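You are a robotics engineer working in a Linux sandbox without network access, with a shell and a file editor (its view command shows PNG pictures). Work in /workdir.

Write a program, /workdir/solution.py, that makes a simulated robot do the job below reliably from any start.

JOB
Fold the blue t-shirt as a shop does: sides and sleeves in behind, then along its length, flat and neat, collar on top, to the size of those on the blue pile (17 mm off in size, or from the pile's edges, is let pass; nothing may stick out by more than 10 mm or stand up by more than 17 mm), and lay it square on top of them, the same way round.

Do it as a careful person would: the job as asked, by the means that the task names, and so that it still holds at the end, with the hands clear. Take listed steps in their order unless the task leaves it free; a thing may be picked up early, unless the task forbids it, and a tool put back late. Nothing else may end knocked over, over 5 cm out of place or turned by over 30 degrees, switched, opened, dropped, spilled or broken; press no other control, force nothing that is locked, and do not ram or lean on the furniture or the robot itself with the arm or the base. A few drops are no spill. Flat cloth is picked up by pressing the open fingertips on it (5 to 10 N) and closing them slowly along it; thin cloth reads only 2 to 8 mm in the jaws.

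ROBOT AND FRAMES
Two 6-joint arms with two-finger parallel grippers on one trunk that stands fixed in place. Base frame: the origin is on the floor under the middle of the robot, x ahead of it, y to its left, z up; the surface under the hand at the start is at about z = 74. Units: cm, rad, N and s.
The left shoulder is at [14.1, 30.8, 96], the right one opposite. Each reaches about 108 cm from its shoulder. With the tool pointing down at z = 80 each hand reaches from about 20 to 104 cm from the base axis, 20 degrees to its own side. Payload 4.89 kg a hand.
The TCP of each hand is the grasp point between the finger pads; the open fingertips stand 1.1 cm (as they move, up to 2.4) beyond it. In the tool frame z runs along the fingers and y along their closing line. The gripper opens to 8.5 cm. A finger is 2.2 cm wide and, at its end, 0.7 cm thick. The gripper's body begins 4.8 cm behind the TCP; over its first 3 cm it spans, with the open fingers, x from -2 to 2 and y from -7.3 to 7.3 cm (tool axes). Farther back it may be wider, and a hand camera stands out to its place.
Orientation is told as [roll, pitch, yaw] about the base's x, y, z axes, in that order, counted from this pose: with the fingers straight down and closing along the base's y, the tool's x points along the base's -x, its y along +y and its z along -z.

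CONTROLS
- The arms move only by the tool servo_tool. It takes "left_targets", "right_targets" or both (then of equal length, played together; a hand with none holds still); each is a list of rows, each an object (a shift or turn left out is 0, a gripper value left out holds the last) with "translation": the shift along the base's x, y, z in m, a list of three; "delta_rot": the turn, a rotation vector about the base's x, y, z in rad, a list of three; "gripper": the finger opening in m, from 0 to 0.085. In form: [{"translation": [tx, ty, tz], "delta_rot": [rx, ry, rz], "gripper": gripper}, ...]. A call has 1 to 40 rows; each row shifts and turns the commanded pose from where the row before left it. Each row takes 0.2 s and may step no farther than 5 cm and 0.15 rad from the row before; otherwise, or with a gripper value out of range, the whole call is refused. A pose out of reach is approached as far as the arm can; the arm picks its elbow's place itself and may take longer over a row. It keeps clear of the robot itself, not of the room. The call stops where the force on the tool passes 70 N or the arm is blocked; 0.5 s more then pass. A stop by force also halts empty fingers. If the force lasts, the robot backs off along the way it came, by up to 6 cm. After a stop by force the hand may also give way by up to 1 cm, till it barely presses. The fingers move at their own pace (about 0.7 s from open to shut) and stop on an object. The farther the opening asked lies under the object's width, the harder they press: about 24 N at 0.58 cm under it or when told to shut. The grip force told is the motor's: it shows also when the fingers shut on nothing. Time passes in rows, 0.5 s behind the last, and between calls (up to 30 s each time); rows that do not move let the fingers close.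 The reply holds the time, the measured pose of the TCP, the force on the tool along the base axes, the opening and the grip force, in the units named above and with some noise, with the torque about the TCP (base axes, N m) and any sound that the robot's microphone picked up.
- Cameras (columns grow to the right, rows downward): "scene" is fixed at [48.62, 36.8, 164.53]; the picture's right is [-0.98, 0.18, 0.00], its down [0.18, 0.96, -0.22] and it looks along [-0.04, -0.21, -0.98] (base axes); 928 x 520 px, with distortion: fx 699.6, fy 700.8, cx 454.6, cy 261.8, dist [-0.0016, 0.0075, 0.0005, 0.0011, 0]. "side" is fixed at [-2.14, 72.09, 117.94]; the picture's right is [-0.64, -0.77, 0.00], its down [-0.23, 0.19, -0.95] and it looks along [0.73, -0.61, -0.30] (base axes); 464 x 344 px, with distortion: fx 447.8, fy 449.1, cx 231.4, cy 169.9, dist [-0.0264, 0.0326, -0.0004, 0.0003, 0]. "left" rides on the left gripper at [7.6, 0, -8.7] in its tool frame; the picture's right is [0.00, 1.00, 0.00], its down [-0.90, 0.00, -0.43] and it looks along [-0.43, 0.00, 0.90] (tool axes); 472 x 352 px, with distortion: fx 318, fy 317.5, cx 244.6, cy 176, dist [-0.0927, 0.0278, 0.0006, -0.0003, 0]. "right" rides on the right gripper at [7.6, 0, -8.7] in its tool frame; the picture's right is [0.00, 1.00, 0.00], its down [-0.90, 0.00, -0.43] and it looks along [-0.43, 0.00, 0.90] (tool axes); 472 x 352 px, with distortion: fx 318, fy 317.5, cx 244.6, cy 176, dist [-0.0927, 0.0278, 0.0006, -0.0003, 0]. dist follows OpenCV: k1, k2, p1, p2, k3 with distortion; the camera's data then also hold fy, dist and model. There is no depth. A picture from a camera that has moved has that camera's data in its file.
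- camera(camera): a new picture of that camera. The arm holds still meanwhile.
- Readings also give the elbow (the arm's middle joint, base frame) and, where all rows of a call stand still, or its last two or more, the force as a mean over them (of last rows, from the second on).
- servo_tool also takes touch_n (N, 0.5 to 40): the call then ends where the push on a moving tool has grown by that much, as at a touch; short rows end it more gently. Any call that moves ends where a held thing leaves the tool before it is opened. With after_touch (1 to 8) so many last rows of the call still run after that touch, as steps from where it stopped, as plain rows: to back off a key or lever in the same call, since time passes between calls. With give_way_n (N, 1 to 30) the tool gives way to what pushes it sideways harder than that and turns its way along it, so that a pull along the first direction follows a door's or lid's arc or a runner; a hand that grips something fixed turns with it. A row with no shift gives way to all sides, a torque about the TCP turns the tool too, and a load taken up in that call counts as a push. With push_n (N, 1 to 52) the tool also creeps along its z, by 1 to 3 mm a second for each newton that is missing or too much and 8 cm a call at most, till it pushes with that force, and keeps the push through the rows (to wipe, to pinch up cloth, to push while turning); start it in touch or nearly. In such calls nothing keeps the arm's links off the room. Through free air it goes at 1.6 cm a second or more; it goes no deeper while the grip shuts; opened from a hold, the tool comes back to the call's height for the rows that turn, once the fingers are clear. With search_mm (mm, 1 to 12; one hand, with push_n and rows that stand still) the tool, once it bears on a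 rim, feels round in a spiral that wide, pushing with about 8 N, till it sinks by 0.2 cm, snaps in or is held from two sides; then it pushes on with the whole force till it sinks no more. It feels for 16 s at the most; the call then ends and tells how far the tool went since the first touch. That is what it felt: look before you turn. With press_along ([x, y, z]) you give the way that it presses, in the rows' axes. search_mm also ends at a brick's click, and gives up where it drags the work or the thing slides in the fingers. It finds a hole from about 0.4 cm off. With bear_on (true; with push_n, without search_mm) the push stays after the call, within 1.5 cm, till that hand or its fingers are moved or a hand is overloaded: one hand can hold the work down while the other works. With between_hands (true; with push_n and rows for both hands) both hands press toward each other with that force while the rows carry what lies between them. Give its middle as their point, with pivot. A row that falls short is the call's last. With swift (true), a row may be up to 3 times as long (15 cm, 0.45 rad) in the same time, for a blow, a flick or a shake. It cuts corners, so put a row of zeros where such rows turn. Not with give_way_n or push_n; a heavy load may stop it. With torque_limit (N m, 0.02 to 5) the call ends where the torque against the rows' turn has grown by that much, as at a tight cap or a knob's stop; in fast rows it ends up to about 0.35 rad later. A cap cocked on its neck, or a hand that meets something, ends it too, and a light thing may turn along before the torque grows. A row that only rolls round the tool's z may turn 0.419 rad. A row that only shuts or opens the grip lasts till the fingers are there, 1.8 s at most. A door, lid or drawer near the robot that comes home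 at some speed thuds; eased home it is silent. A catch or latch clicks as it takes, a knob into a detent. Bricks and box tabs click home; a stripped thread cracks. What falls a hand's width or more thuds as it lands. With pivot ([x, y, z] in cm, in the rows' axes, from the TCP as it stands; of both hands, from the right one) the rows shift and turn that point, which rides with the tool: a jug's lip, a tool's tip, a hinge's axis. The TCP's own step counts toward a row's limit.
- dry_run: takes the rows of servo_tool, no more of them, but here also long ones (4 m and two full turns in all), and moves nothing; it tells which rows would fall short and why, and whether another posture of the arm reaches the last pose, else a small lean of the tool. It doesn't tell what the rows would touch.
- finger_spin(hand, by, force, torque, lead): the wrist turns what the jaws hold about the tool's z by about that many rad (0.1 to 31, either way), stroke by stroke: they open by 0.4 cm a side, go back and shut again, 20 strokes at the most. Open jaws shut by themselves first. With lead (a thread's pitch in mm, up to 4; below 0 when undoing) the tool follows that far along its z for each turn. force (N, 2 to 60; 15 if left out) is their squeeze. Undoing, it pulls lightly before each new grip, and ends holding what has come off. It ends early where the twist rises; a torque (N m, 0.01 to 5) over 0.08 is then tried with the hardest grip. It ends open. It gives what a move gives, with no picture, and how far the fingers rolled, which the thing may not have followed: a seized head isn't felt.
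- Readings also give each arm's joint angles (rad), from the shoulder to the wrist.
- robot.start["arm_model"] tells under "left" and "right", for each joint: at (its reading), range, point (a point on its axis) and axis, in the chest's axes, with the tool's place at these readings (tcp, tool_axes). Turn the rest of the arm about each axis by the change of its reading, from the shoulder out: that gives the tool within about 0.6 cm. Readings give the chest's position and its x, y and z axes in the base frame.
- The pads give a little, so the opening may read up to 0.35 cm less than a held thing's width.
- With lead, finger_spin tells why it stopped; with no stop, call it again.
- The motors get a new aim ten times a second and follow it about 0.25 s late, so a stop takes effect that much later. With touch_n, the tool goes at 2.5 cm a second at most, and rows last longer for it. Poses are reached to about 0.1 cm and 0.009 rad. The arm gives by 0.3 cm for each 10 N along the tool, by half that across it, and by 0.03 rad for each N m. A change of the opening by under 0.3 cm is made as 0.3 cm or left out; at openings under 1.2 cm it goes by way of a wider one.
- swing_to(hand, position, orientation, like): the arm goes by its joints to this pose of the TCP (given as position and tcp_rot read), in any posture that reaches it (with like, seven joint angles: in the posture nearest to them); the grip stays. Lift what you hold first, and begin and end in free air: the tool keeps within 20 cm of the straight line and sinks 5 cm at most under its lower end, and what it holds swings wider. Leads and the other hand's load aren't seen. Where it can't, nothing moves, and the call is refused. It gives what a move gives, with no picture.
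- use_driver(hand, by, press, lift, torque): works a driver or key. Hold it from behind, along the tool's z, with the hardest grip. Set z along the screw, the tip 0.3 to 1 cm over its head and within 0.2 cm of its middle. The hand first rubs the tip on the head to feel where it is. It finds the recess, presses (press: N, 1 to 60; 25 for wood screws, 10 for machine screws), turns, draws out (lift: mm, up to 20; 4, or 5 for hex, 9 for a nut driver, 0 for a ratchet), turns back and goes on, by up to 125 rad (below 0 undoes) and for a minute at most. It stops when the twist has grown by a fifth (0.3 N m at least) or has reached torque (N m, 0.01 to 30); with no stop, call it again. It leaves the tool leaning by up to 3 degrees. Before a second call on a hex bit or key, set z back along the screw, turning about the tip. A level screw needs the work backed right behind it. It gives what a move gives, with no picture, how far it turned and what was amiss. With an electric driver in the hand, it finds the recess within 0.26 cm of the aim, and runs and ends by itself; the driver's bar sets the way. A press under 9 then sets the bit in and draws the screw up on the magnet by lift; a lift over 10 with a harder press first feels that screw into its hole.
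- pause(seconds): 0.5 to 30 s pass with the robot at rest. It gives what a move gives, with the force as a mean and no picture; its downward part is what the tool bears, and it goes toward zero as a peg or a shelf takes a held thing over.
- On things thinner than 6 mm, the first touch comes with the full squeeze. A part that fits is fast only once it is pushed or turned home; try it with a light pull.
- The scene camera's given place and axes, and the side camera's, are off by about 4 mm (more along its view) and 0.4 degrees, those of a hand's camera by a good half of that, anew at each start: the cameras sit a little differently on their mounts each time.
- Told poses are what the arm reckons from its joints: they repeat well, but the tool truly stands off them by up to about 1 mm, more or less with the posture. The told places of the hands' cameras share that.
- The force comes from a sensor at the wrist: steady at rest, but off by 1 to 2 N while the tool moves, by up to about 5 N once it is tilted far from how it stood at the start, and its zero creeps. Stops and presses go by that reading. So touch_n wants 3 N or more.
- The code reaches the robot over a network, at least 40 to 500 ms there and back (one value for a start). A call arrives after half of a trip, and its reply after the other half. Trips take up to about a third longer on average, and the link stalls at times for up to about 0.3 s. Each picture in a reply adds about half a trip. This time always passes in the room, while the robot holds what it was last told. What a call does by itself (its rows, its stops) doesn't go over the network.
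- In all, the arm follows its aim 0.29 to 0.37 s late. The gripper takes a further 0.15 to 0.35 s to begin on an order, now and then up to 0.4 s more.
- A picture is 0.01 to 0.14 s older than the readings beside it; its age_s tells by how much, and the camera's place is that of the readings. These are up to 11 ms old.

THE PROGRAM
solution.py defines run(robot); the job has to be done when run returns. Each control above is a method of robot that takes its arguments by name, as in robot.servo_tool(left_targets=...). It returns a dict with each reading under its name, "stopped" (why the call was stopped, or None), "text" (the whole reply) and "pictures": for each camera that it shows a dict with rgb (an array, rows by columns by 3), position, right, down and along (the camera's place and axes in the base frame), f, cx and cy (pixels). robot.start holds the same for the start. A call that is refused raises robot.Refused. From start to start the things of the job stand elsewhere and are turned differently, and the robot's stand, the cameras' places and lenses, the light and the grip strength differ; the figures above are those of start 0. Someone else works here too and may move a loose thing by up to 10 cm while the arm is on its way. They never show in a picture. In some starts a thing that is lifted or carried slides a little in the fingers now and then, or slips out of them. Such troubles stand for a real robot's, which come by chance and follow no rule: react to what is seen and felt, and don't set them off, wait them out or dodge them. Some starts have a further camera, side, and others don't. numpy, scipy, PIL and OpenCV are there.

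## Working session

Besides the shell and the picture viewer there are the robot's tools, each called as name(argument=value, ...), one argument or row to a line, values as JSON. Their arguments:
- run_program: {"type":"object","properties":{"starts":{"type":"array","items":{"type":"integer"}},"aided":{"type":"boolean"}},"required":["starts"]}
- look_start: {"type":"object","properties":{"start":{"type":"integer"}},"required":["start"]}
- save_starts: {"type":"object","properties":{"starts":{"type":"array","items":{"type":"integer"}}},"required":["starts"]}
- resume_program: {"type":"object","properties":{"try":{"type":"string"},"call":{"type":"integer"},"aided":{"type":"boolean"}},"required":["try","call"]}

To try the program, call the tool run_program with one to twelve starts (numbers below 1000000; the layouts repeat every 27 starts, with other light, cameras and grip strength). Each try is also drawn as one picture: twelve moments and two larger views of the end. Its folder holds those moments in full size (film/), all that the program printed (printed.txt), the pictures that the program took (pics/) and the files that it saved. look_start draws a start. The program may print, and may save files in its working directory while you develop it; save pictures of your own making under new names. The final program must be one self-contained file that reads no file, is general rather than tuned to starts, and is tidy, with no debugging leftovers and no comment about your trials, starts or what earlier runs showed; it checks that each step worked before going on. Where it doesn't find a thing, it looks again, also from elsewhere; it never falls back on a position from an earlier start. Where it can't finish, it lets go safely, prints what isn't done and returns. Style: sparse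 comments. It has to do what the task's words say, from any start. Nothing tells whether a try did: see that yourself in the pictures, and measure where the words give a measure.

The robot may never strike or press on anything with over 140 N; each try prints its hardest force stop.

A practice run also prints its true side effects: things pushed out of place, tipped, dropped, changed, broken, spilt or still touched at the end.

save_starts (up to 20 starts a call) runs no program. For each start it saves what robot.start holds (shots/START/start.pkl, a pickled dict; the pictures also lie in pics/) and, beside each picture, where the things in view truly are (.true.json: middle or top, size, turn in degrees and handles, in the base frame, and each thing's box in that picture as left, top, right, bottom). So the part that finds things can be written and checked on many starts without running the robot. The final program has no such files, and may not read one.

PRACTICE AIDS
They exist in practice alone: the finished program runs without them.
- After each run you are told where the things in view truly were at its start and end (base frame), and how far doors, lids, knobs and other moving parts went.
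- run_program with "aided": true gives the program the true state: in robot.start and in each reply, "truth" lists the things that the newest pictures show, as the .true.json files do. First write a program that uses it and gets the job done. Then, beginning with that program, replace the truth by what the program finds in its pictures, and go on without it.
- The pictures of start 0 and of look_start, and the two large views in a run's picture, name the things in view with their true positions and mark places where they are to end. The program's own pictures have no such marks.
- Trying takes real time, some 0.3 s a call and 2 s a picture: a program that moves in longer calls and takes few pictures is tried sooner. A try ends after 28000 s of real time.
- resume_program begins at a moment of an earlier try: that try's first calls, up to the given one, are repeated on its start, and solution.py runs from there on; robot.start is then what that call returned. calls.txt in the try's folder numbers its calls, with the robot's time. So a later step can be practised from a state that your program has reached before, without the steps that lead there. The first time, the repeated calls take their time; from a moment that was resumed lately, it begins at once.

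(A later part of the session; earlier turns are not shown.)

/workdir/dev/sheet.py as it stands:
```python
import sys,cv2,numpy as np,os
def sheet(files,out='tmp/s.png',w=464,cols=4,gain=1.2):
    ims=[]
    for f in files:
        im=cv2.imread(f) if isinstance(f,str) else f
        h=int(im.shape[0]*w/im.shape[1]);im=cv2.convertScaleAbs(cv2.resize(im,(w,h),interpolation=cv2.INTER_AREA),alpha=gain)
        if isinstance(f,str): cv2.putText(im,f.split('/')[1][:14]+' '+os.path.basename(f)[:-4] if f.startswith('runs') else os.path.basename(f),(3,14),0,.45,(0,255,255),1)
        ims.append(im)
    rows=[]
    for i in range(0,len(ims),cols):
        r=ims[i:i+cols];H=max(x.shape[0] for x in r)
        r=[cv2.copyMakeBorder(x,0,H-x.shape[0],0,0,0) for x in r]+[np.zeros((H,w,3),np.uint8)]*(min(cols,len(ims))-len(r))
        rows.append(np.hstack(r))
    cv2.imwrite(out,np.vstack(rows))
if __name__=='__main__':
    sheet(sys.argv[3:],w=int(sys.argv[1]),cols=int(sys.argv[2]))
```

```bash
cd /workdir && cat src/a_rig.py
```

```text
"""Spreads a crumpled t-shirt, folds it as a shop does and lays it on the pile. Lengths are in cm."""
import itertools

import cv2
import numpy as np
from scipy import ndimage as ndi
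from scipy.spatial.transform import Rotation as Rot

HANDS = ("left", "right")
SIDE = {"left": 1, "right": -1}
OTHER = {"left": "right", "right": "left"}
TABLE = 74.0
FREE_DEPTH = 68.0
OPEN = 8.5
UP = np.array([0.0, 0.0, 1.0])
AHEAD = np.array([1.0, 0.0])
DOWN = np.diag([-1.0, 1.0, -1.0])
CAMERA_AT = np.array([7.6, 0.0, -8.7])
CAMERA_AXES = np.array([[0, -0.902, -0.431], [1, 0, 0], [0, -0.431, 0.902]])


class Trouble(Exception):
    pass


def norm(v):
    return np.linalg.norm(v, axis=-1)


def unit(v):
    v = np.asarray(v, float)
    return v / (norm(v) + 1e-12)


def perp(v):
    return np.array([-v[1], v[0]])


def heading(angle):
    return np.array([np.cos(angle), np.sin(angle)])


def bearing(v):
    return np.arctan2(v[1], v[0])


def wrap(angle):
    return (angle + np.pi) % (2 * np.pi) - np.pi


def at(xy, z):
    return np.array([xy[0], xy[1], z], float)


def cross(a, b):
    return np.array([a[1] * b[2] - a[2] * b[1], a[2] * b[0] - a[0] * b[2], a[0] * b[1] - a[1] * b[0]])


def spin(axis, angle):
    return cv2.Rodrigues(unit(axis) * angle)[0]


def turn_between(R, S):
    return Rot.from_matrix(S @ R.T).as_rotvec()


def pointing(along, yaw=0.0):
    """The tool turned by yaw about the vertical, then leant the shortest way to point along."""
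    along = unit(along)
    return spin(cross(-UP, along), np.arccos(np.clip(-along[2], -1, 1))) @ spin(UP, yaw) @ DOWN


def yaw_of(R):
    return bearing((DOWN @ pointing(R[:, 2]).T @ R)[:, 1]) - np.pi / 2


def tip_length(opening):
    return np.sqrt(5.75 ** 2 - (opening / 2 - 0.55) ** 2) - 3.3


def tip_pose(tip, R, opening=0.0):
    """The pose that sets the point between the fingertips on tip."""
    return tip - tip_length(opening) * R[:, 2], R


def footing(xy, R, opening=0.0):
    """The pose in which the fingertips stand on the table on either side of xy."""
    return tip_pose(at(xy, TABLE + 1.1 * abs(R[2, 0]) + (opening / 2 + 0.7) * abs(R[2, 1])), R, opening)


def nudge(by, **more):
    """A row that shifts the tool; it is never quite still, since a row that only works the fingers takes long."""
    return {"translation": (by / 100 + 1e-5 * UP).tolist(), **more}


class Box:
    """A rectangle seen from above; u runs across it to the left, v along it toward the collar."""

    def __init__(self, middle, along, width=0.0, length=0.0, top=TABLE):
        self.middle, self.along, self.across = np.asarray(middle, float), unit(along), perp(unit(along))
        self.width, self.length, self.top = width, length, top

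    def local(self, xy):
        return (xy - self.middle) @ np.array([self.across, self.along]).T

    def place(self, u, v):
        return self.middle + u * self.across + v * self.along

    def corners(self, margin=0.0):
        return np.array([self.place(u * (self.width / 2 + margin), v * (self.length / 2 + margin))
                         for u, v in ((1, 1), (1, -1), (-1, -1), (-1, 1))])

    def distance(self, points):
        outside = np.column_stack([abs(self.local(points[:, :2])), points[:, 2]])
        return norm(np.maximum(outside - [self.width / 2, self.length / 2, self.top], 0))


class Arm:
    """Closed-form model of one arm with its elbow up, for reach and clearance."""

    BALLS = ((7.0, 8), (5.0, 8), (5.5, 3), (5.0, 3), (4.8, 5), (2.4, 3), (2.8, 2), (1.6, 2))
    RADII = np.concatenate([np.full(n, radius) for radius, n in BALLS])
    ROD = np.concatenate([np.full(n, i) for i, (_, n) in enumerate(BALLS)])
    SHARE = np.concatenate([np.linspace(0, 1, n) for _, n in BALLS])[:, None]
    HAND = np.array([[0, -3.8, -5.8], [0, 3.8, -5.8], [5, 0, -11], [8.3, 0, -10.3], [0, -1.5, 0], [0, 1.5, 0]])

    def __init__(self, hand, start):
        model = start["arm_model"][hand]
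        point = np.array(model["point"]) + start["chest position"]
        across = unit(model["axis"][1])
        self.base = point[0]
        self.upper, self.fore = norm(cross(point[3] - point[1], across)), norm(cross(point[4] - point[3], across))
        self.offset = (point[5] - point[0]) @ across
        self.link = abs((point[6] - point[5]) @ unit(model["axis"][5]))
        self.tool = abs((np.array(model["tcp"]) + start["chest position"] - point[5]) @ unit(model["axis"][6]))

    def swing(self, p, R):
        d = (p - self.tool * R[:, 2] - self.base)[:2]
        return bearing(d) - np.arcsin(self.offset / max(norm(d), 28))

    def yaw(self, p, R):
        """The tool's yaw, counted so that it doesn't pass the last joint's stop."""
        swing = self.swing(p, R)
        return swing + wrap(yaw_of(R) - swing)

    def balls(self, p, R):
        """Balls (x, y, z, radius) that fill the arm at this pose, or None if it is out of reach."""
        wrist = p - self.tool * R[:, 2]
        out = at(heading(self.swing(p, R)), 0)
        across = cross(UP, out)
        link = cross(R[:, 2], across)
        if norm((wrist - self.base)[:2]) < 28 or norm(link) < 0.4 or R[:, 0] @ unit(link) > 0.98:
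            return None
        bend, inner = wrist - self.link * unit(link), self.offset * across
        fore = bend - inner
        run, rise = (fore - self.base) @ out, (fore - self.base)[2]
        span = np.hypot(run, rise)
        if not 20 < span < self.upper + self.fore - 1.0:
            return None
        lift = np.arctan2(rise, run) + np.arccos(
            (self.upper ** 2 + span ** 2 - self.fore ** 2) / (2 * self.upper * span))
        elbow = self.base + self.upper * (out * np.cos(lift) + UP * np.sin(lift))
        rods = np.vstack([self.base + inner, elbow + inner, elbow, fore, fore, bend, bend, wrist + 2 * unit(link),
                          wrist - 2 * R[:, 2], p - 9 * R[:, 2], p + self.HAND @ R.T]).reshape(-1, 2, 3)[self.ROD]
        return np.column_stack([rods[:, 0] + self.SHARE * (rods[:, 1] - rods[:, 0]), self.RADII])


def gap(a, b):
    return (norm(a[:, None, :3] - b[None, :, :3]) - a[:, None, 3] - b[None, :, 3]).min()


class Rig:
    """Moves the two arms along ways, which are lists of poses (position, rotation)."""

    def __init__(self, robot):
        self.robot = robot
        self.last = robot.start
        self.arm = {hand: Arm(hand, robot.start) for hand in HANDS}
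        self.wall = np.inf
        self.pile = None

    def pose(self, hand):
        R = Rot.from_euler("xyz", self.last[hand + "_tcp_rot"]).as_matrix() @ DOWN
        return np.array(self.last[hand + "_position"], float), R

    def push(self, hand):
        return self.last[hand + "_contact_force"][2]

    def opening(self, hand):
        return self.last[hand + "_opening"]

    def holds(self, hand, least=0.015):
        return least < self.opening(hand) < 2.5

    def picture(self, hand):
        return self.robot.camera(camera=hand)["pictures"][hand]

    def servo(self, rows, **options):
        try:
            self.last = self.robot.servo_tool(**{hand + "_targets": r for hand, r in rows.items()}, **options)
        except self.robot.Refused as refusal:
            raise Trouble(f"a move was refused: {refusal}") from refusal

    def balls(self, hand, pose):
        """The arm's balls at a pose that it reaches without touching table, wall or pile, else None."""
        b = self.arm[hand].balls(*pose)
        if b is None or (b[:, 0] + b[:, 3]).max() > self.wall or (b[8:-2, 2] - b[8:-2, 3]).min() < TABLE + 0.5:
            return None
        return b if self.pile is None or (self.pile.distance(b) - b[:, 3]).min() > 0.5 else None

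    def reaching(self, hand, p, R):
        """The pose at p, leant from R just as far as the arm needs to get there."""
        axis = cross(at(p - self.arm[hand].base, 0), UP)
        for lean in sorted(np.arange(-20, 28) * 0.04, key=abs):
            pose = p, spin(axis, lean) @ R
            if self.balls(hand, pose) is not None:
                return pose
        return p, R

    def steps(self, ways, speed):
        """Cuts the ways into steps of one row each, the hands in time with each other."""
        steps = {hand: [self.pose(hand)] for hand in ways}
        for i in range(max(map(len, ways.values()))):
            legs = {hand: (steps[hand][-1], way[min(i, len(way) - 1)]) for hand, way in ways.items()}
            yaws = {hand: [self.arm[hand].yaw(*pose) for pose in leg] for hand, leg in legs.items()}
            shift = max(norm(q - p) for (p, _), (q, _) in legs.values())
            angle = max(np.hypot(np.ptp(yaws[h]), norm(S[:, 2] - R[:, 2])) for h, ((_, R), (_, S)) in legs.items())
            n = np.ceil(max(shift / speed, angle / 0.135, 0.1))
            for share in np.arange(1, n + 1) / n:
                aims = {hand: self.reaching(hand, p + share * (q - p), pointing(
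                    R[:, 2] + share * (S[:, 2] - R[:, 2]), np.interp(share, (0, 1), yaws[hand])))
                    for hand, ((p, R), (q, S)) in legs.items()}
                turns = {hand: turn_between(steps[hand][-1][1], S) for hand, (_, S) in aims.items()}
                parts = int(max(map(norm, turns.values())) / 0.148) + 1
                for hand, turn in turns.items():
                    p, R = steps[hand][-1]
                    steps[hand] += [(p + k * (aims[hand][0] - p), spin(turn, k * norm(turn)) @ R)
                                    for k in np.arange(1, parts + 1) / parts]
        return steps

    def follow(self, steps, grip=None, **options):
        """Plays the steps and tells whether the hands got to their ends."""
        rows = {hand: [{"translation": ((q - p) / 100).tolist(), "delta_rot": turn_between(R, S).tolist()}
                       for (p, R), (q, S) in zip(way, way[1:])] for hand, way in steps.items()}
        if grip is not None:
            for hand in rows:
                rows[hand][0]["gripper"] = grip / 100
        for i in range(0, max(map(len, rows.values())), 40):
            self.servo({hand: r[i:i + 40] for hand, r in rows.items()}, **options)
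            off = [self.pose(hand)[0] - way[min(i + 40, len(way) - 1)][0] for hand, way in steps.items()]
            if self.last["stopped"] or norm(np.multiply(off, [1, 1, 0.5])).max() > 1.5:
                return False
        return True

    def move(self, ways, speed=4.8, **options):
        return self.follow(self.steps(ways, speed), **options)

    def clearance(self, steps):
        least = np.inf
        for poses in zip(*steps.values()):
            balls = [self.balls(hand, pose) for hand, pose in zip(steps, poses)]
            least = min(least, -1.0 if any(b is None for b in balls) else gap(*balls))
        return least

    def home(self, hand, y=0.0):
        """A pose well to the hand's own side of y."""
        return np.array([42.0, SIDE[hand] * np.clip(SIDE[hand] * y + 48, 42, 100), TABLE + 38]), DOWN

    def park(self, hand, way):
        """Where the other hand waits while this one goes that way."""
        other = OTHER[hand]
        return self.home(other, SIDE[other] * max(SIDE[other] * p[1] for p, _ in way))

    def spares_other(self, hand, way):
        idle = self.arm[OTHER[hand]].balls(*self.park(hand, way))
        return all(gap(idle, self.arm[hand].balls(*pose)) > 1 for pose in way)

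    def travel(self, goals, grip=None):
        """Takes empty hands to these poses, over all that is on the table and past each other."""
        def over(poses):
            return {hand: (at(p, max(p[2], TABLE + 14.5)), R) for hand, (p, R) in poses.items()}

        def differ(a, b):
            return any(norm(a[hand][0] - b[hand][0]) > 0.3 or norm(a[hand][1] - b[hand][1]).max() > 0.03 for hand in a)

        for _ in range(3):
            now = {hand: self.pose(hand) for hand in HANDS}
            first, last = over(now), over({**now, **goals})
            homes = {hand: self.home(hand) for hand in HANDS}
            detours = [[], [{**first, "left": last["left"]}], [{**first, "right": last["right"]}], [homes]]
            best = -np.inf, None
            for detour in detours:
                stops = [now, first, *detour, last, {**last, **goals}]
                stops = [b for a, b in zip(stops, stops[1:]) if differ(a, b)] or stops[-1:]
                steps = self.steps({hand: [stop[hand] for stop in stops] for hand in HANDS}, 4.8)
                best = max(best, (self.clearance(steps), steps), key=lambda option: option[0])
                if best[0] > 1:
                    break
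            if self.follow(best[1], grip=grip):
                return
        raise Trouble("the arms can't get to their place")

    def choose(self, jobs):
        """Shares one or two jobs, each a list of (cost, way), between the hands: the cheapest ways that are free."""
        def free(hand, job):
            found = []
            for cost, way in sorted(job, key=lambda option: option[0]):
                balls = list(itertools.takewhile(lambda b: b is not None, (self.balls(hand, pose) for pose in way)))
                if len(balls) == len(way) and (len(jobs) > 1 or self.spares_other(hand, way)):
                    found.append((cost - 0.004 * SIDE[hand] * way[0][0][1], way, balls))
                if len(found) == (1 if len(jobs) == 1 else 36):
                    break
            return found

        options = [(sum(o[0] for o in combo), order, combo) for order in itertools.permutations(HANDS, len(jobs))
                   for combo in itertools.product(*map(free, order, jobs))]
        best = np.inf, None
        for cost, order, combo in sorted(options, key=lambda option: option[0]):
            if cost >= best[0]:
                break
            room = min(map(gap, combo[0][2], combo[1][2])) if len(combo) == 2 else np.inf
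            cost += 0.3 * max(4.5 - room, 0)
            if room > 1 and cost < best[0]:
                best = cost, {hand: o[1] for hand, o in zip(order, combo)}
        return best[1]
```

```bash
cd /workdir && cat src/b_sight.py; cat src/dev.py src/v1.py; cat tmp/a13.py tmp/a9.py tmp/a11.py
```

```text
def project(pic, points):
    d = np.asarray(points, float) - pic["position"]
    depth = d @ np.asarray(pic["along"])
    x, y = (d @ np.asarray(pic[axis]) / np.maximum(depth, 1e-3) for axis in ("right", "down"))
    k1, k2, p1, p2, k3 = pic.get("dist", np.zeros(5))
    r2 = np.minimum(x * x + y * y, 1.5)
    radial = 1 + r2 * (k1 + r2 * (k2 + r2 * k3))
    u = pic["f"] * (x * radial + 2 * p1 * x * y + p2 * (r2 + 2 * x * x)) + pic["cx"]
    v = pic.get("fy", pic["f"]) * (y * radial + p1 * (r2 + 2 * y * y) + 2 * p2 * x * y) + pic["cy"]
    return np.where((depth > 1)[..., None], np.stack([u, v], -1), -1e4)


def camera_pose(eye, target, ahead=AHEAD):
    """The tool's pose that sets its camera at eye, looking at target, with ahead toward the fingers."""
    along = unit(target - eye)
    right = unit(cross(at(ahead, 0), along))
    R = Rot.from_matrix(np.column_stack([right, cross(along, right), along]) @ CAMERA_AXES.T).as_matrix()
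    return eye - R @ CAMERA_AT, R


def finger_blocks(pose, opening):
    p, R = pose
    y, z = opening / 2 - 0.15, tip_length(opening) + 0.15
    spans = (((-1.25, 1.25), (y, y + 1.2), (z - 4.3, z)), ((-1.2, 1.2), (y, y + 2.1), (z - 5.9, z - 2.2)),
             ((-1.7, 1.7), (y, y + 3.5), (z - 6.3, z - 4.1)))
    return [p + np.array(list(itertools.product(*span))) * [1, side, 1] @ R.T for span in spans for side in (-1, 1)]


def unhidden(pic, blocks):
    """The pixels of a picture that none of the blocks (corners of convex bodies) covers."""
    free = np.full(pic["rgb"].shape[:2], 255, np.uint8)
    for corners in blocks:
        pixels = project(pic, corners)
        if abs(pixels).max() < 9000:
            cv2.fillConvexPoly(free, cv2.convexHull(pixels.astype(np.int32)), 0)
    return free


class Plan:
    """A picture redrawn as seen from straight above, on a level plane; rows run along x, columns along y."""

    def __init__(self, pic, free, middle, z, plain=None, half=45.0, cell=0.2):
        self.eye, self.z, self.cell = np.asarray(pic["position"], float), z, cell
        self.origin = np.asarray(middle[:2], float) - half
        n = int(2 * half / cell)
        self.xy = self.origin + cell * np.stack(np.mgrid[:n, :n], -1)
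        u, v = project(pic, np.dstack([self.xy, np.full((n, n), z)])).astype(np.float32).transpose(2, 0, 1)
        self.rgb = cv2.remap(pic["rgb"], u, v, cv2.INTER_LINEAR, borderMode=cv2.BORDER_REPLICATE)
        self.seen = cv2.remap(free, u, v, cv2.INTER_LINEAR) > 250
        r, g, b = cv2.GaussianBlur(self.rgb.astype(np.float32), (0, 0), 0.7).transpose(2, 0, 1) + 6
        self.grey = (r + g + b) / 3
        blueness = (b - r) / (b + r)
        if plain is None or half > 20:
            plain = np.median(blueness[self.seen & (self.grey >= np.percentile(self.grey[self.seen], 65))])
        self.plain = plain
        blueness -= plain
        self.motif = self.seen & (blueness < -0.22) & (self.grey > 50)
        blue = ndi.binary_opening(self.seen & (blueness > 0.27), iterations=2)
        around_motif = ndi.binary_dilation(self.motif, iterations=round(0.9 / cell))
        self.cloth = ndi.binary_fill_holes(blue | around_motif & ndi.binary_closing(blue, iterations=round(5 / cell)))

    def patches(self, least=90.0):
        labels, n = ndi.label(self.cloth)
        areas = np.bincount(labels.ravel()) * self.cell ** 2
        return [Patch(self, labels == i) for i in range(1, n + 1) if areas[i] > least]

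    def sample(self, field, xy):
        index = (np.asarray(xy, float) - self.origin) / self.cell
        return ndi.map_coordinates(field.astype(np.float32), np.moveaxis(index, -1, 0), order=1, mode="nearest")

    def near_edge(self):
        """(certainty, x) of the table's edge on the robot's side: a step from dark floor to light top."""
        grey = np.log(self.grey)
        usable = self.seen & ~ndi.binary_dilation(self.cloth, iterations=round(3 / self.cell))
        usable = usable[4:] & usable[:-4]
        step = np.where(usable, np.clip(grey[4:] - grey[:-4], -0.3, 0.3), 0).sum(1)
        step = ndi.uniform_filter1d(step / np.maximum(usable.sum(1), 40 / self.cell), 3)
        x = self.xy[2:-2, 0, 0]
        row = np.where((x > 17.5) & (x < 70), step, 0).argmax()
        return step[row], x[row]


class Patch:
    """One patch of cloth in a plan."""

    def __init__(self, plan, mask):
        self.plan, self.mask = plan, mask
        self.area = mask.sum() * plan.cell ** 2
        self.middle = plan.xy[mask].mean(0)
        line = max(cv2.findContours(mask.astype(np.uint8), cv2.RETR_EXTERNAL, cv2.CHAIN_APPROX_NONE)[0], key=len)
        self.outline = (plan.origin + plan.cell * line[:, 0, ::-1]).astype(np.float32)
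        rim = ndi.binary_dilation(mask, iterations=3)
        self.whole = plan.seen[rim].all() and not (rim[[0, -1]].any() or rim[:, [0, -1]].any())
        motif = plan.motif & mask
        self.motif = plan.xy[motif].mean(0) if motif.sum() * plan.cell ** 2 > 8 else None
        self.squareness = self.area / np.prod(cv2.minAreaRect(self.outline)[1])

    def tips(self):
        return cv2.approxPolyDP(cv2.convexHull(self.outline), 0.4, True)[:, 0].astype(float)

    def ends(self):
        d = norm(self.outline[:, None] - self.outline[None])
        return self.outline[list(np.unravel_index(d.argmax(), d.shape))].astype(float)

    def inward(self, tip, reach=4.0):
        inside = self.plan.xy[self.mask]
        return unit(inside[norm(inside - tip) < reach].mean(0) - tip)

    def extent(self, box, axis, sign, places):
        """How far the patch goes from the box's middle along +-u (axis 0) or +-v (1), at places on the other axis."""
        q = box.local(self.outline)
        near = abs(q[:, 1 - axis] - np.asarray(places, float)[..., None]) < 0.25
        return np.where(near, sign * q[:, axis], -50).max(-1) + self.plan.cell / 2

    def squared(self, box, rows):
        """The box moved and turned to lie midway between the patch's sides at these rows."""
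        for _ in range(2):
            left, right = self.extent(box, 0, 1, rows), self.extent(box, 0, -1, rows)
            slope, shift = np.polyfit(rows, (left - right) / 2, 1)
            box = Box(box.place(shift, 0), box.along + slope * box.across, np.median(left + right))
        return box

    def box(self, toward):
        """The rectangle of a folded shirt whose collar lies about toward that way."""
        middle, size, angle = cv2.minAreaRect(self.outline)
        turns = max(range(4), key=lambda k: heading(np.radians(angle + 90 * k)) @ toward)
        rows = np.linspace(-0.36, 0.3, 20) * size[turns % 2]
        box = self.squared(Box(middle, heading(np.radians(angle + 90 * turns))), rows)
        columns = np.linspace(-0.4, 0.4, 40) * box.width
        low, high = np.median(self.extent(box, 1, -1, columns)), self.extent(box, 1, 1, columns).max()
        return Box(box.place(0, (high - low) / 2), box.along, box.width, high + low)

    def hems(self):
        """(fit, box) of the patch's ends as wide as a hem, the squarest first; the box's middle is the hem's middle."""
        u, v = np.meshgrid(np.arange(-22, 22, 0.5), np.arange(-4, 19, 0.5))
        found = []
        for a, b in itertools.permutations(self.tips(), 2):
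            box = Box((a + b) / 2, perp(b - a), norm(b - a))
            if 22 < box.width < 34 and box.local(self.middle)[1] > 7 and box.local(self.outline)[:, 1].min() > -6:
                cloth = self.plan.sample(self.mask, box.place(u[..., None], v[..., None])) > 0.5
                model = (v > 0) & (abs(u) < box.width / 2 + 0.05 * v)
                found.append(((cloth & model).sum() / (cloth | model).sum(), box))
        found.sort(key=lambda option: -option[0])
        return [(fit, a) for i, (fit, a) in enumerate(found) if all(a.along @ b.along < 0.8 for _, b in found[:i])]

    def corner(self, box, side):
        """The patch's corner at that end of the hem."""
        q = box.local(self.outline)
        return self.outline[np.where(q[:, 1] < 8, side * q[:, 0] - q[:, 1], -99).argmax()].astype(float)

    def spread(self, hem):
        """The box of a spread shirt, with its middle on the hem and its whole length."""
        box = self.squared(hem, np.linspace(2, 21, 20))
        low = np.median(self.extent(box, 1, -1, np.linspace(-11, 11, 23)))
        return Box(box.place(0, -low), box.along, box.width, box.local(self.outline)[:, 1].max() + low)


def crossing(first, second):
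    """Where the sight lines to the motif in two patches meet."""
    eyes = [patch.plan.eye for patch in (first, second)]
    rays = [at(patch.motif, patch.plan.z) - eye for patch, eye in zip((first, second), eyes)]
    share = np.linalg.lstsq(np.column_stack([rays[0], -rays[1]]), eyes[1] - eyes[0], rcond=None)[0]
    return eyes[0] + share[0] * rays[0]


def relief(views, box, cell=0.25):
    """(u, v, z) of points of the cloth on box, found where its grain agrees in all views (picture, free pixels)."""
    u, v = np.meshgrid(*(np.arange(-half, half, cell) for half in (box.width / 2, box.length / 2 - 1)))
    xy = box.place(u[..., None], v[..., None])
    grains = []
    for pic, free in views:
        grey = np.log(pic["rgb"].astype(np.float32).sum(2) + 10)
        grain = cv2.GaussianBlur(grey, (0, 0), 0.8) - cv2.GaussianBlur(grey, (0, 0), 3.5)
        grains.append(grain * (free > 0) / np.sqrt(cv2.GaussianBlur(grain ** 2, (0, 0), 2.5) + 1e-5))
    levels, scores = box.top + np.arange(0, 6.5, 0.1), []
    for z in levels:
        points = np.dstack([xy, np.full(u.shape, z)])
        seen = np.array([cv2.remap(grain, project(pic, points).astype(np.float32), None, cv2.INTER_LINEAR)
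                         for (pic, _), grain in zip(views, grains)])
        joint, single = (cv2.GaussianBlur(x, (0, 0), 0.6 / cell) for x in (seen.sum(0) ** 2, (seen ** 2).sum(0)))
        scores.append((joint - single) / ((len(views) - 1) * single + 1e-3))
    score = np.max(scores, 0)
    sure = ndi.binary_erosion(score >= 0.7 * np.median(score), iterations=2, border_value=1)
    return u[sure], v[sure], ndi.median_filter(levels[np.argmax(scores, 0)], 5)[sure]


import time, pickle, json, traceback
_T0 = time.time()
CAP = 5400
class TimeUp(BaseException): pass
def log(*a):
    with open("log.txt", "a") as f:
        print("[%4.0f]" % (time.time() - _T0), *[np.round(np.asarray(x, float), 2).tolist() if isinstance(x, (np.ndarray, float, np.floating)) else x for x in a], file=f)
_servo = Rig.servo
def _logged(self, rows, **o):
    _servo(self, rows, **o)
    r = self.last
    if time.time() - _T0 > CAP: raise TimeUp()
    self.calls = getattr(self, "calls", 0) + 1
    extra = [l for l in r["text"].split("\n") if l and not l.startswith(("left_", "right_", "chest", "time", "left joints", "right joints"))]
    log("#%d t=%.1f n=%d" % (self.calls, r["time"], len(next(iter(rows.values())))), o or "", *[(h[0], r[h + "_position"], r[h + "_opening"], r[h + "_contact_force"]) for h in rows], *extra)
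Rig.servo = _logged
def _picture(self, camera):
    r = self.robot.camera(camera=camera)
    self.calls = getattr(self, "calls", 0) + 1
    t = [x for x in r.get("truth") or [] if x["name"] == "blue t-shirt"]
    log("#%d pic" % self.calls, camera, *[(x["centre"], x["top_z"]) for x in t])
    pic = r["pictures"][camera]
    if type(self.robot).__name__ != "Mock":
        pickle.dump(dict(pic=pic, pose=self.pose(camera) if camera in HANDS else None, truth=r.get("truth"), camera=camera, tag=getattr(self, "tag", None), by=[f.name for f in traceback.extract_stack()][-7:-1]), open("p%03d.pkl" % self.calls, "wb"))
    return pic
Rig.picture = _picture
_ARM = {'left': {'point': [[6.0, 42.0, 0.0], [8.95, 28.52, 0.0], [8.95, 28.52, 0.0], [3.4, 40.71, 42.41], [40.27, 48.77, 31.8], [42.98, 36.36, 31.8], [52.76, 38.49, 21.81]], 'axis': [[0.0, 0.0, -1.0], [-0.2134, 0.977, 0.0], [0.0, 0.0, 0.0], [-0.2134, 0.977, 0.0], [0.2134, -0.977, 0.0], [0.977, 0.2134, 0.0008], [-0.0009, 0.0005, 1.0]], 'tcp': [52.77, 38.49, 7.6]}, 'right': {'point': [[6.0, -42.0, 0.0], [3.12, -28.5, 0.0], [3.12, -28.5, 0.0], [14.6, -39.45, 41.55], [51.75, -31.52, 31.87], [49.1, -19.1, 31.87], [58.86, -17.02, 21.85]], 'axis': [[0.0, 0.0, 1.0], [-0.2087, 0.978, 0.0], [0.0, 0.0, 0.0], [-0.2087, 0.978, 0.0], [0.2087, -0.978, 0.0], [-0.978, -0.2087, 0.0019], [-0.0019, -0.0004, -1.0]], 'tcp': [58.83, -17.02, 7.64]}}
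_init = Rig.__init__
def _init2(self, robot):
    robot.start.setdefault("arm_model", _ARM)
    robot.start.setdefault("chest position", [0, 0, 96])
    _init(self, robot)
Rig.__init__ = _init2
def side_view(f, target, offsets=((-8, -30, 12),)):
    rig = f.rig
    for off in offsets:
        eye = np.asarray(target) + off
        for hand in HANDS:
            d = unit((np.asarray(target) - eye)[:2])
            for a in (0, .5, -.5, 1, -1, 1.57, -1.57, np.pi):
                along = unit(target - eye); right = unit(cross(along, UP)); down = cross(along, right)
                right, down = right * np.cos(a) + down * np.sin(a), down * np.cos(a) - right * np.sin(a)
                R = Rot.from_matrix(np.column_stack([right, down, along]) @ CAMERA_AXES.T).as_matrix()
                pose = eye - R @ CAMERA_AT, R
                if R[2, 2] < -0.6 and pose[0][2] > 87 and all(rig.balls(hand, (pose[0] + k * UP, R)) is not None for k in (0, 3)) and rig.spares_other(hand, [pose]):
                    other = HANDS[hand == "left"]
                    rig.travel({hand: pose, other: rig.park(hand, [pose])})
                    rig.picture(hand)
                    return

def relief_views(f, middle, z, ahead=AHEAD, height=31):
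    rig = f.rig
    views = {hand: f.viewpoint(hand, middle, z - TABLE + height, ahead) for hand in HANDS}
    hand = min(HANDS, key=lambda h: views[h][0] - 0.1 * SIDE[h] * (middle[1] + 12))
    other = HANDS[hand == "left"]
    p, R = views[hand][1]
    rig.travel({hand: (p, R), other: rig.home(other, middle[1])}, grip=OPEN)
    for a, b in ((0, 0), (-3, 5), (2, 6), (2, -6), (-3, -5)):
        q = p + at(a * ahead + b * perp(ahead), 0)
        if rig.balls(hand, (q, R)) is not None:
            rig.move({hand: [(q, R)] * 2}); rig.picture(hand)

def with_relief(name, where, tag=None):
    old = getattr(Folder, name)
    def new(f, *a, **k):
        r = old(f, *a, **k)
        f.rig.tag = tag or name; relief_views(f, *where(f, r)); f.rig.tag = None
        log("relief", name)
        return r
    setattr(Folder, name, new)
def all_reliefs():
    with_relief("fold_sides", lambda f, r: (r[1].place(0, 9), 76))
    with_relief("line_up", lambda f, r: (r[1].middle, 76.5, r[1].along))

def side_views(f):
    f.rig.tag = "side"
    pile = f.pile
    for u, v in ((-30, -4), (-22, 24), (-4, -28)):
        side_view(f, at(pile.middle, pile.top), offsets=[at(u * pile.across + v * pile.along, z) for z in (13, 17, 22)])
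    f.rig.tag = None

_run = run
_bump = Folder.bump
def _bump2(f, box):
    f.rig.tag = "check" if box.top > TABLE + 1 else "line_up"
    r = _bump(f, box); f.rig.tag = None
    return r
Folder.bump = _bump2
_stack = Folder.stack
def _stack2(f, patch, box):
    _stack(f, patch, box)
    log("DONE")
    side_views(f)
Folder.stack = _stack2
def run(robot):
    try:
        _run(robot)
    except TimeUp:
        print("time up")
    print("real", round(time.time() - _T0))
import sys; sys.path.insert(0,'/workdir/src')
from view import *
run=sys.argv[1]; S=list(map(int,sys.argv[2:])); rows=[]; w=240
for s in S:
    D,by=stage_pics(f'{run}_start{s}'); z=np.zeros((w,w,3),np.uint8)
    T=lambda tag:[d for d in D if d.get('tag')==tag]
    if not T('check'): continue
    M=by('misfit')
    row=[draw(T('line_up')[-5:][0],15,75.5,w=w,marks=False),heat_of(relief_of(D,'line_up'),w),draw(M[0],15,81.7,w=w,marks=False),draw(T('check')[0],15,81.7,w=w,marks=False),heat_of(relief_of(D,'check',0),w)]
    for d in T('side')[:2]:
        r=raw(d); uv=project(d['pic'],np.array(d['tee']['centre'] if d['tee'] else [0,0,0],float)).astype(int)
        x=np.clip(uv[0]-150,0,172); y=np.clip(uv[1]-150,0,52); row.append(cv2.resize(r[y:y+300,x:x+300],(w,w),interpolation=cv2.INTER_AREA))
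    rows.append(row)
for k in range(0,len(rows),6): grid(rows[k:k+6],w,f'/workdir/tmp/s{k//6+1}.png')
import sys; sys.path.insert(0,'/workdir/src')
from view import *
run=sys.argv[1]; S=list(map(int,sys.argv[2:])); rows=[]; w=300
for s in S:
    D,by=stage_pics(f'{run}_start{s}'); z=np.zeros((w,w,3),np.uint8)
    F=by('fold_side'); first=int(F[0]['f'][-7:-4]); pre=[d for d in by('spread') if int(d['f'][-7:-4])<first][-1]
    F=[d for d in F if not any(int(x['f'][-7:-4])>first and int(x['f'][-7:-4])<int(d['f'][-7:-4]) for x in by('spread'))]
    P=by('folded')
    rows.append([draw(pre,27,w=w),draw(F[0],25,w=w,marks=False),draw(F[-1],23,w=w,marks=False),heat_of(relief_of(D,'fold_sides',0),w),draw(P[0],15,75.5,w=w,marks=False) if P else z,heat_of(relief_of(D,'line_up',0),w)])
for k in range(0,len(rows),5): grid(rows[k:k+5],w,f'/workdir/tmp/s{k//5+1}.png')
import sys; sys.path.insert(0,'/workdir/src')
from view import *
# every untagged plain picture in spread / fold stages
run=sys.argv[1]; rows=[]; w=200; n=9
for s in map(int,sys.argv[2:]):
    D,by=stage_pics(f'{run}_start{s}')
    P=[d for d in D if not d.get('tag') and 'unmoved' not in d['by'] and 'measure_pile' not in d['by'] and 'survey' not in d['by'] and 'overhang' not in d['by']]
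    ims=[draw(d,28,w=w) for d in P]
    rows+=[ims[i:i+n] for i in range(0,len(ims),n)]
grid(rows,w,'/workdir/tmp/s1.png')
```

```bash
cd /workdir && python3 tmp/a13.py runs/023 162 169 173 176 182 187 191 185 178 195 2>&1 | tail -3; cat src/view.py | head -80
```

```text
import sys,glob,pickle,os
sys.path.insert(0,'/workdir/dev')
exec(open('/workdir/src/a_rig.py').read()+open('/workdir/src/b_sight.py').read())
from sheet import sheet
def load(f):
    d=pickle.load(open(f,'rb')); pic=d['pic']; d['f']=f
    d['free']=unhidden(pic,finger_blocks(d['pose'],8.5)) if d['pose'] is not None else np.full(pic['rgb'].shape[:2],255,np.uint8)
    d['tee']=([t for t in d['truth'] or [] if t['name']=='blue t-shirt'] or [None])[0]
    d['pile']=sorted([t for t in d['truth'] or [] if t['name']!='blue t-shirt'],key=lambda t:-t['centre'][2])
    return d
def pics(run,*names,last=None):
    D=[load(f) for f in sorted(glob.glob(f'/workdir/runs/{run}/p[0-9]*.pkl'))]
    return [d for d in D if 'unmoved' not in d['by'] and any(n in d['by'] for n in names) and (last is None or last in d['by'])]
def axis_point(pic,z=74.4):
    return (pic['position']+pic['along']*(z-pic['position'][2])/pic['along'][2])[:2]
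def plan_of(d,half=30,z=74.4,cell=0.2,mid=None):
    if mid is None:
        mid=axis_point(d['pic'],z)-[5,0]
        B=Plan(d['pic'],d['free'],mid,z).patches()
        if B: mid=min(B,key=lambda b:norm(b.middle-mid)).middle
    return Plan(d['pic'],d['free'],mid,z,half=half,cell=cell)
def patch_of(d,z=74.4):
    P=plan_of(d,40,z); return min(P.patches(),key=lambda b:norm(b.middle-P.xy[200,200]))
def px(P,xy):
    i=(np.asarray(xy)[...,:2]-P.origin)/P.cell; n=P.rgb.shape[0]
    return np.round(np.stack([n-1-i[...,1],n-1-i[...,0]],-1)).astype(np.int32)
def label(d): return d['f'].split('/')[-2].replace('start','s')+' '+d['f'].split('/')[-1][1:4]+(' %.1f'%d['tee']['top_z'] if d['tee'] else '')
def draw(d,half=30,z=74.4,marks=True,mid=None,w=300):
    P=plan_of(d,half,z,2*half/w,mid)
    v=np.ascontiguousarray(P.rgb[::-1,::-1,::-1]); v=cv2.convertScaleAbs(v,alpha=190/np.percentile(v,85))
    if d['tee'] and marks:
        for c,col in zip(d['tee']['own_corners']+[d['tee']['neck']],[(0,0,255),(0,255,0),(255,0,255),(0,255,255),(255,255,255)]): cv2.circle(v,tuple(px(P,c).tolist()),2,col,-1)
    cv2.putText(v,label(d),(3,14),0,.5,(0,0,0),2)
    return v
def raw(d):
    v=np.ascontiguousarray(d['pic']['rgb'][...,::-1]); v=cv2.convertScaleAbs(v,alpha=190/np.percentile(v,85)); cv2.putText(v,label(d),(3,14),0,.5,(0,255,255),2); return v
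def grid(rows,w,out='/workdir/tmp/s.png'):
    n=max(map(len,rows)); blank=np.zeros_like(rows[0][0])
    sheet([x for r in rows for x in r+[blank]*(n-len(r))],out=out,w=w,cols=n,gain=1)
exec(open('/workdir/src/stereo.py').read())
def heat(z,score,base,txt='',lo=0,hi=4.5,w=240,mask=None):
    v=cv2.applyColorMap(np.uint8(np.clip((z-base-lo)/(hi-lo),0,1)*255),cv2.COLORMAP_TURBO); v[score<0.12]//=3
    if mask is not None: v[~mask]//=3
    v=cv2.resize(v,(w,w),interpolation=cv2.INTER_NEAREST); cv2.putText(v,txt,(3,14),0,.45,(255,255,255),1); return v
def allpics(run):
    return [load(f) for f in sorted(glob.glob(f'/workdir/runs/{run}/p[0-9]*.pkl'))]
def stage_pics(run):
    D=allpics(run); plain=[d for d in D if not d.get('tag') and 'unmoved' not in d['by']]
    by=lambda n:[d for d in plain if n in d['by'] and 'measure_pile' not in d['by']]
    return D,by
def relief_of(D,tag,n=-1):
    V=[d for d in D if d.get('tag')==tag]
    if not V: return None
    groups=[[V[0]]]
    for d in V[1:]:
        if int(d['f'][-7:-4])-int(groups[-1][-1]['f'][-7:-4])>3: groups.append([])
        groups[-1].append(d)
    V=groups[n]; f=V[0]['f'][:-4]+'.rel'
    if os.path.exists(f): return pickle.load(open(f,'rb'))
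    base=80.2 if tag in ('check','smooth') else 74.0
    d=V[0]; P=plan_of(d,30,base+1.5); p=min(P.patches(),key=lambda b:norm(b.middle-P.xy[150,150]))
    if p.motif is not None: b=p.box(p.middle-p.motif)
    else: b=Box(axis_point(d['pic'],76)-[3.7,0],AHEAD)
    size=b.width,b.length; b.width=b.length=23
    u,v,z,sc=relief([(x['pic'],x['free']) for x in V],b,np.arange(base-1.5,base+6.5,.1),cell=.15,window=.45)
    pts=np.dstack([b.place(u[...,None],v[...,None]),z]); uv=project(d['pic'],pts).astype(np.float32)
    rgb=cv2.remap(d['pic']['rgb'],uv[...,0],uv[...,1],cv2.INTER_LINEAR)
    eye=P.eye; flat=eye[:2]+(pts[...,:2]-eye[:2])*((P.z-eye[2])/(z-eye[2]))[...,None]
    m=(P.sample(ndi.binary_erosion(p.mask,iterations=2),flat)>.5)&(z>base+.2)
    R=dict(u=u,v=v,z=z-base,sc=sc,m=m,rgb=rgb,top=d['tee']['top_z']-base if d['tee'] else 0,box=b,size=size,d=d['f'])
    pickle.dump({k:x for k,x in R.items() if k!='box'},open(f,'wb')); return R
def heat_of(R,w=240):
    if R is None: return np.zeros((w,w,3),np.uint8)
    z=R['z'][R['m']]
    return heat(R['z'],R['sc'],0,'med %.1f p99 %.1f T %.1f'%(np.median(z),np.percentile(z,99),R['top']),w=w,mask=R['m'])
```

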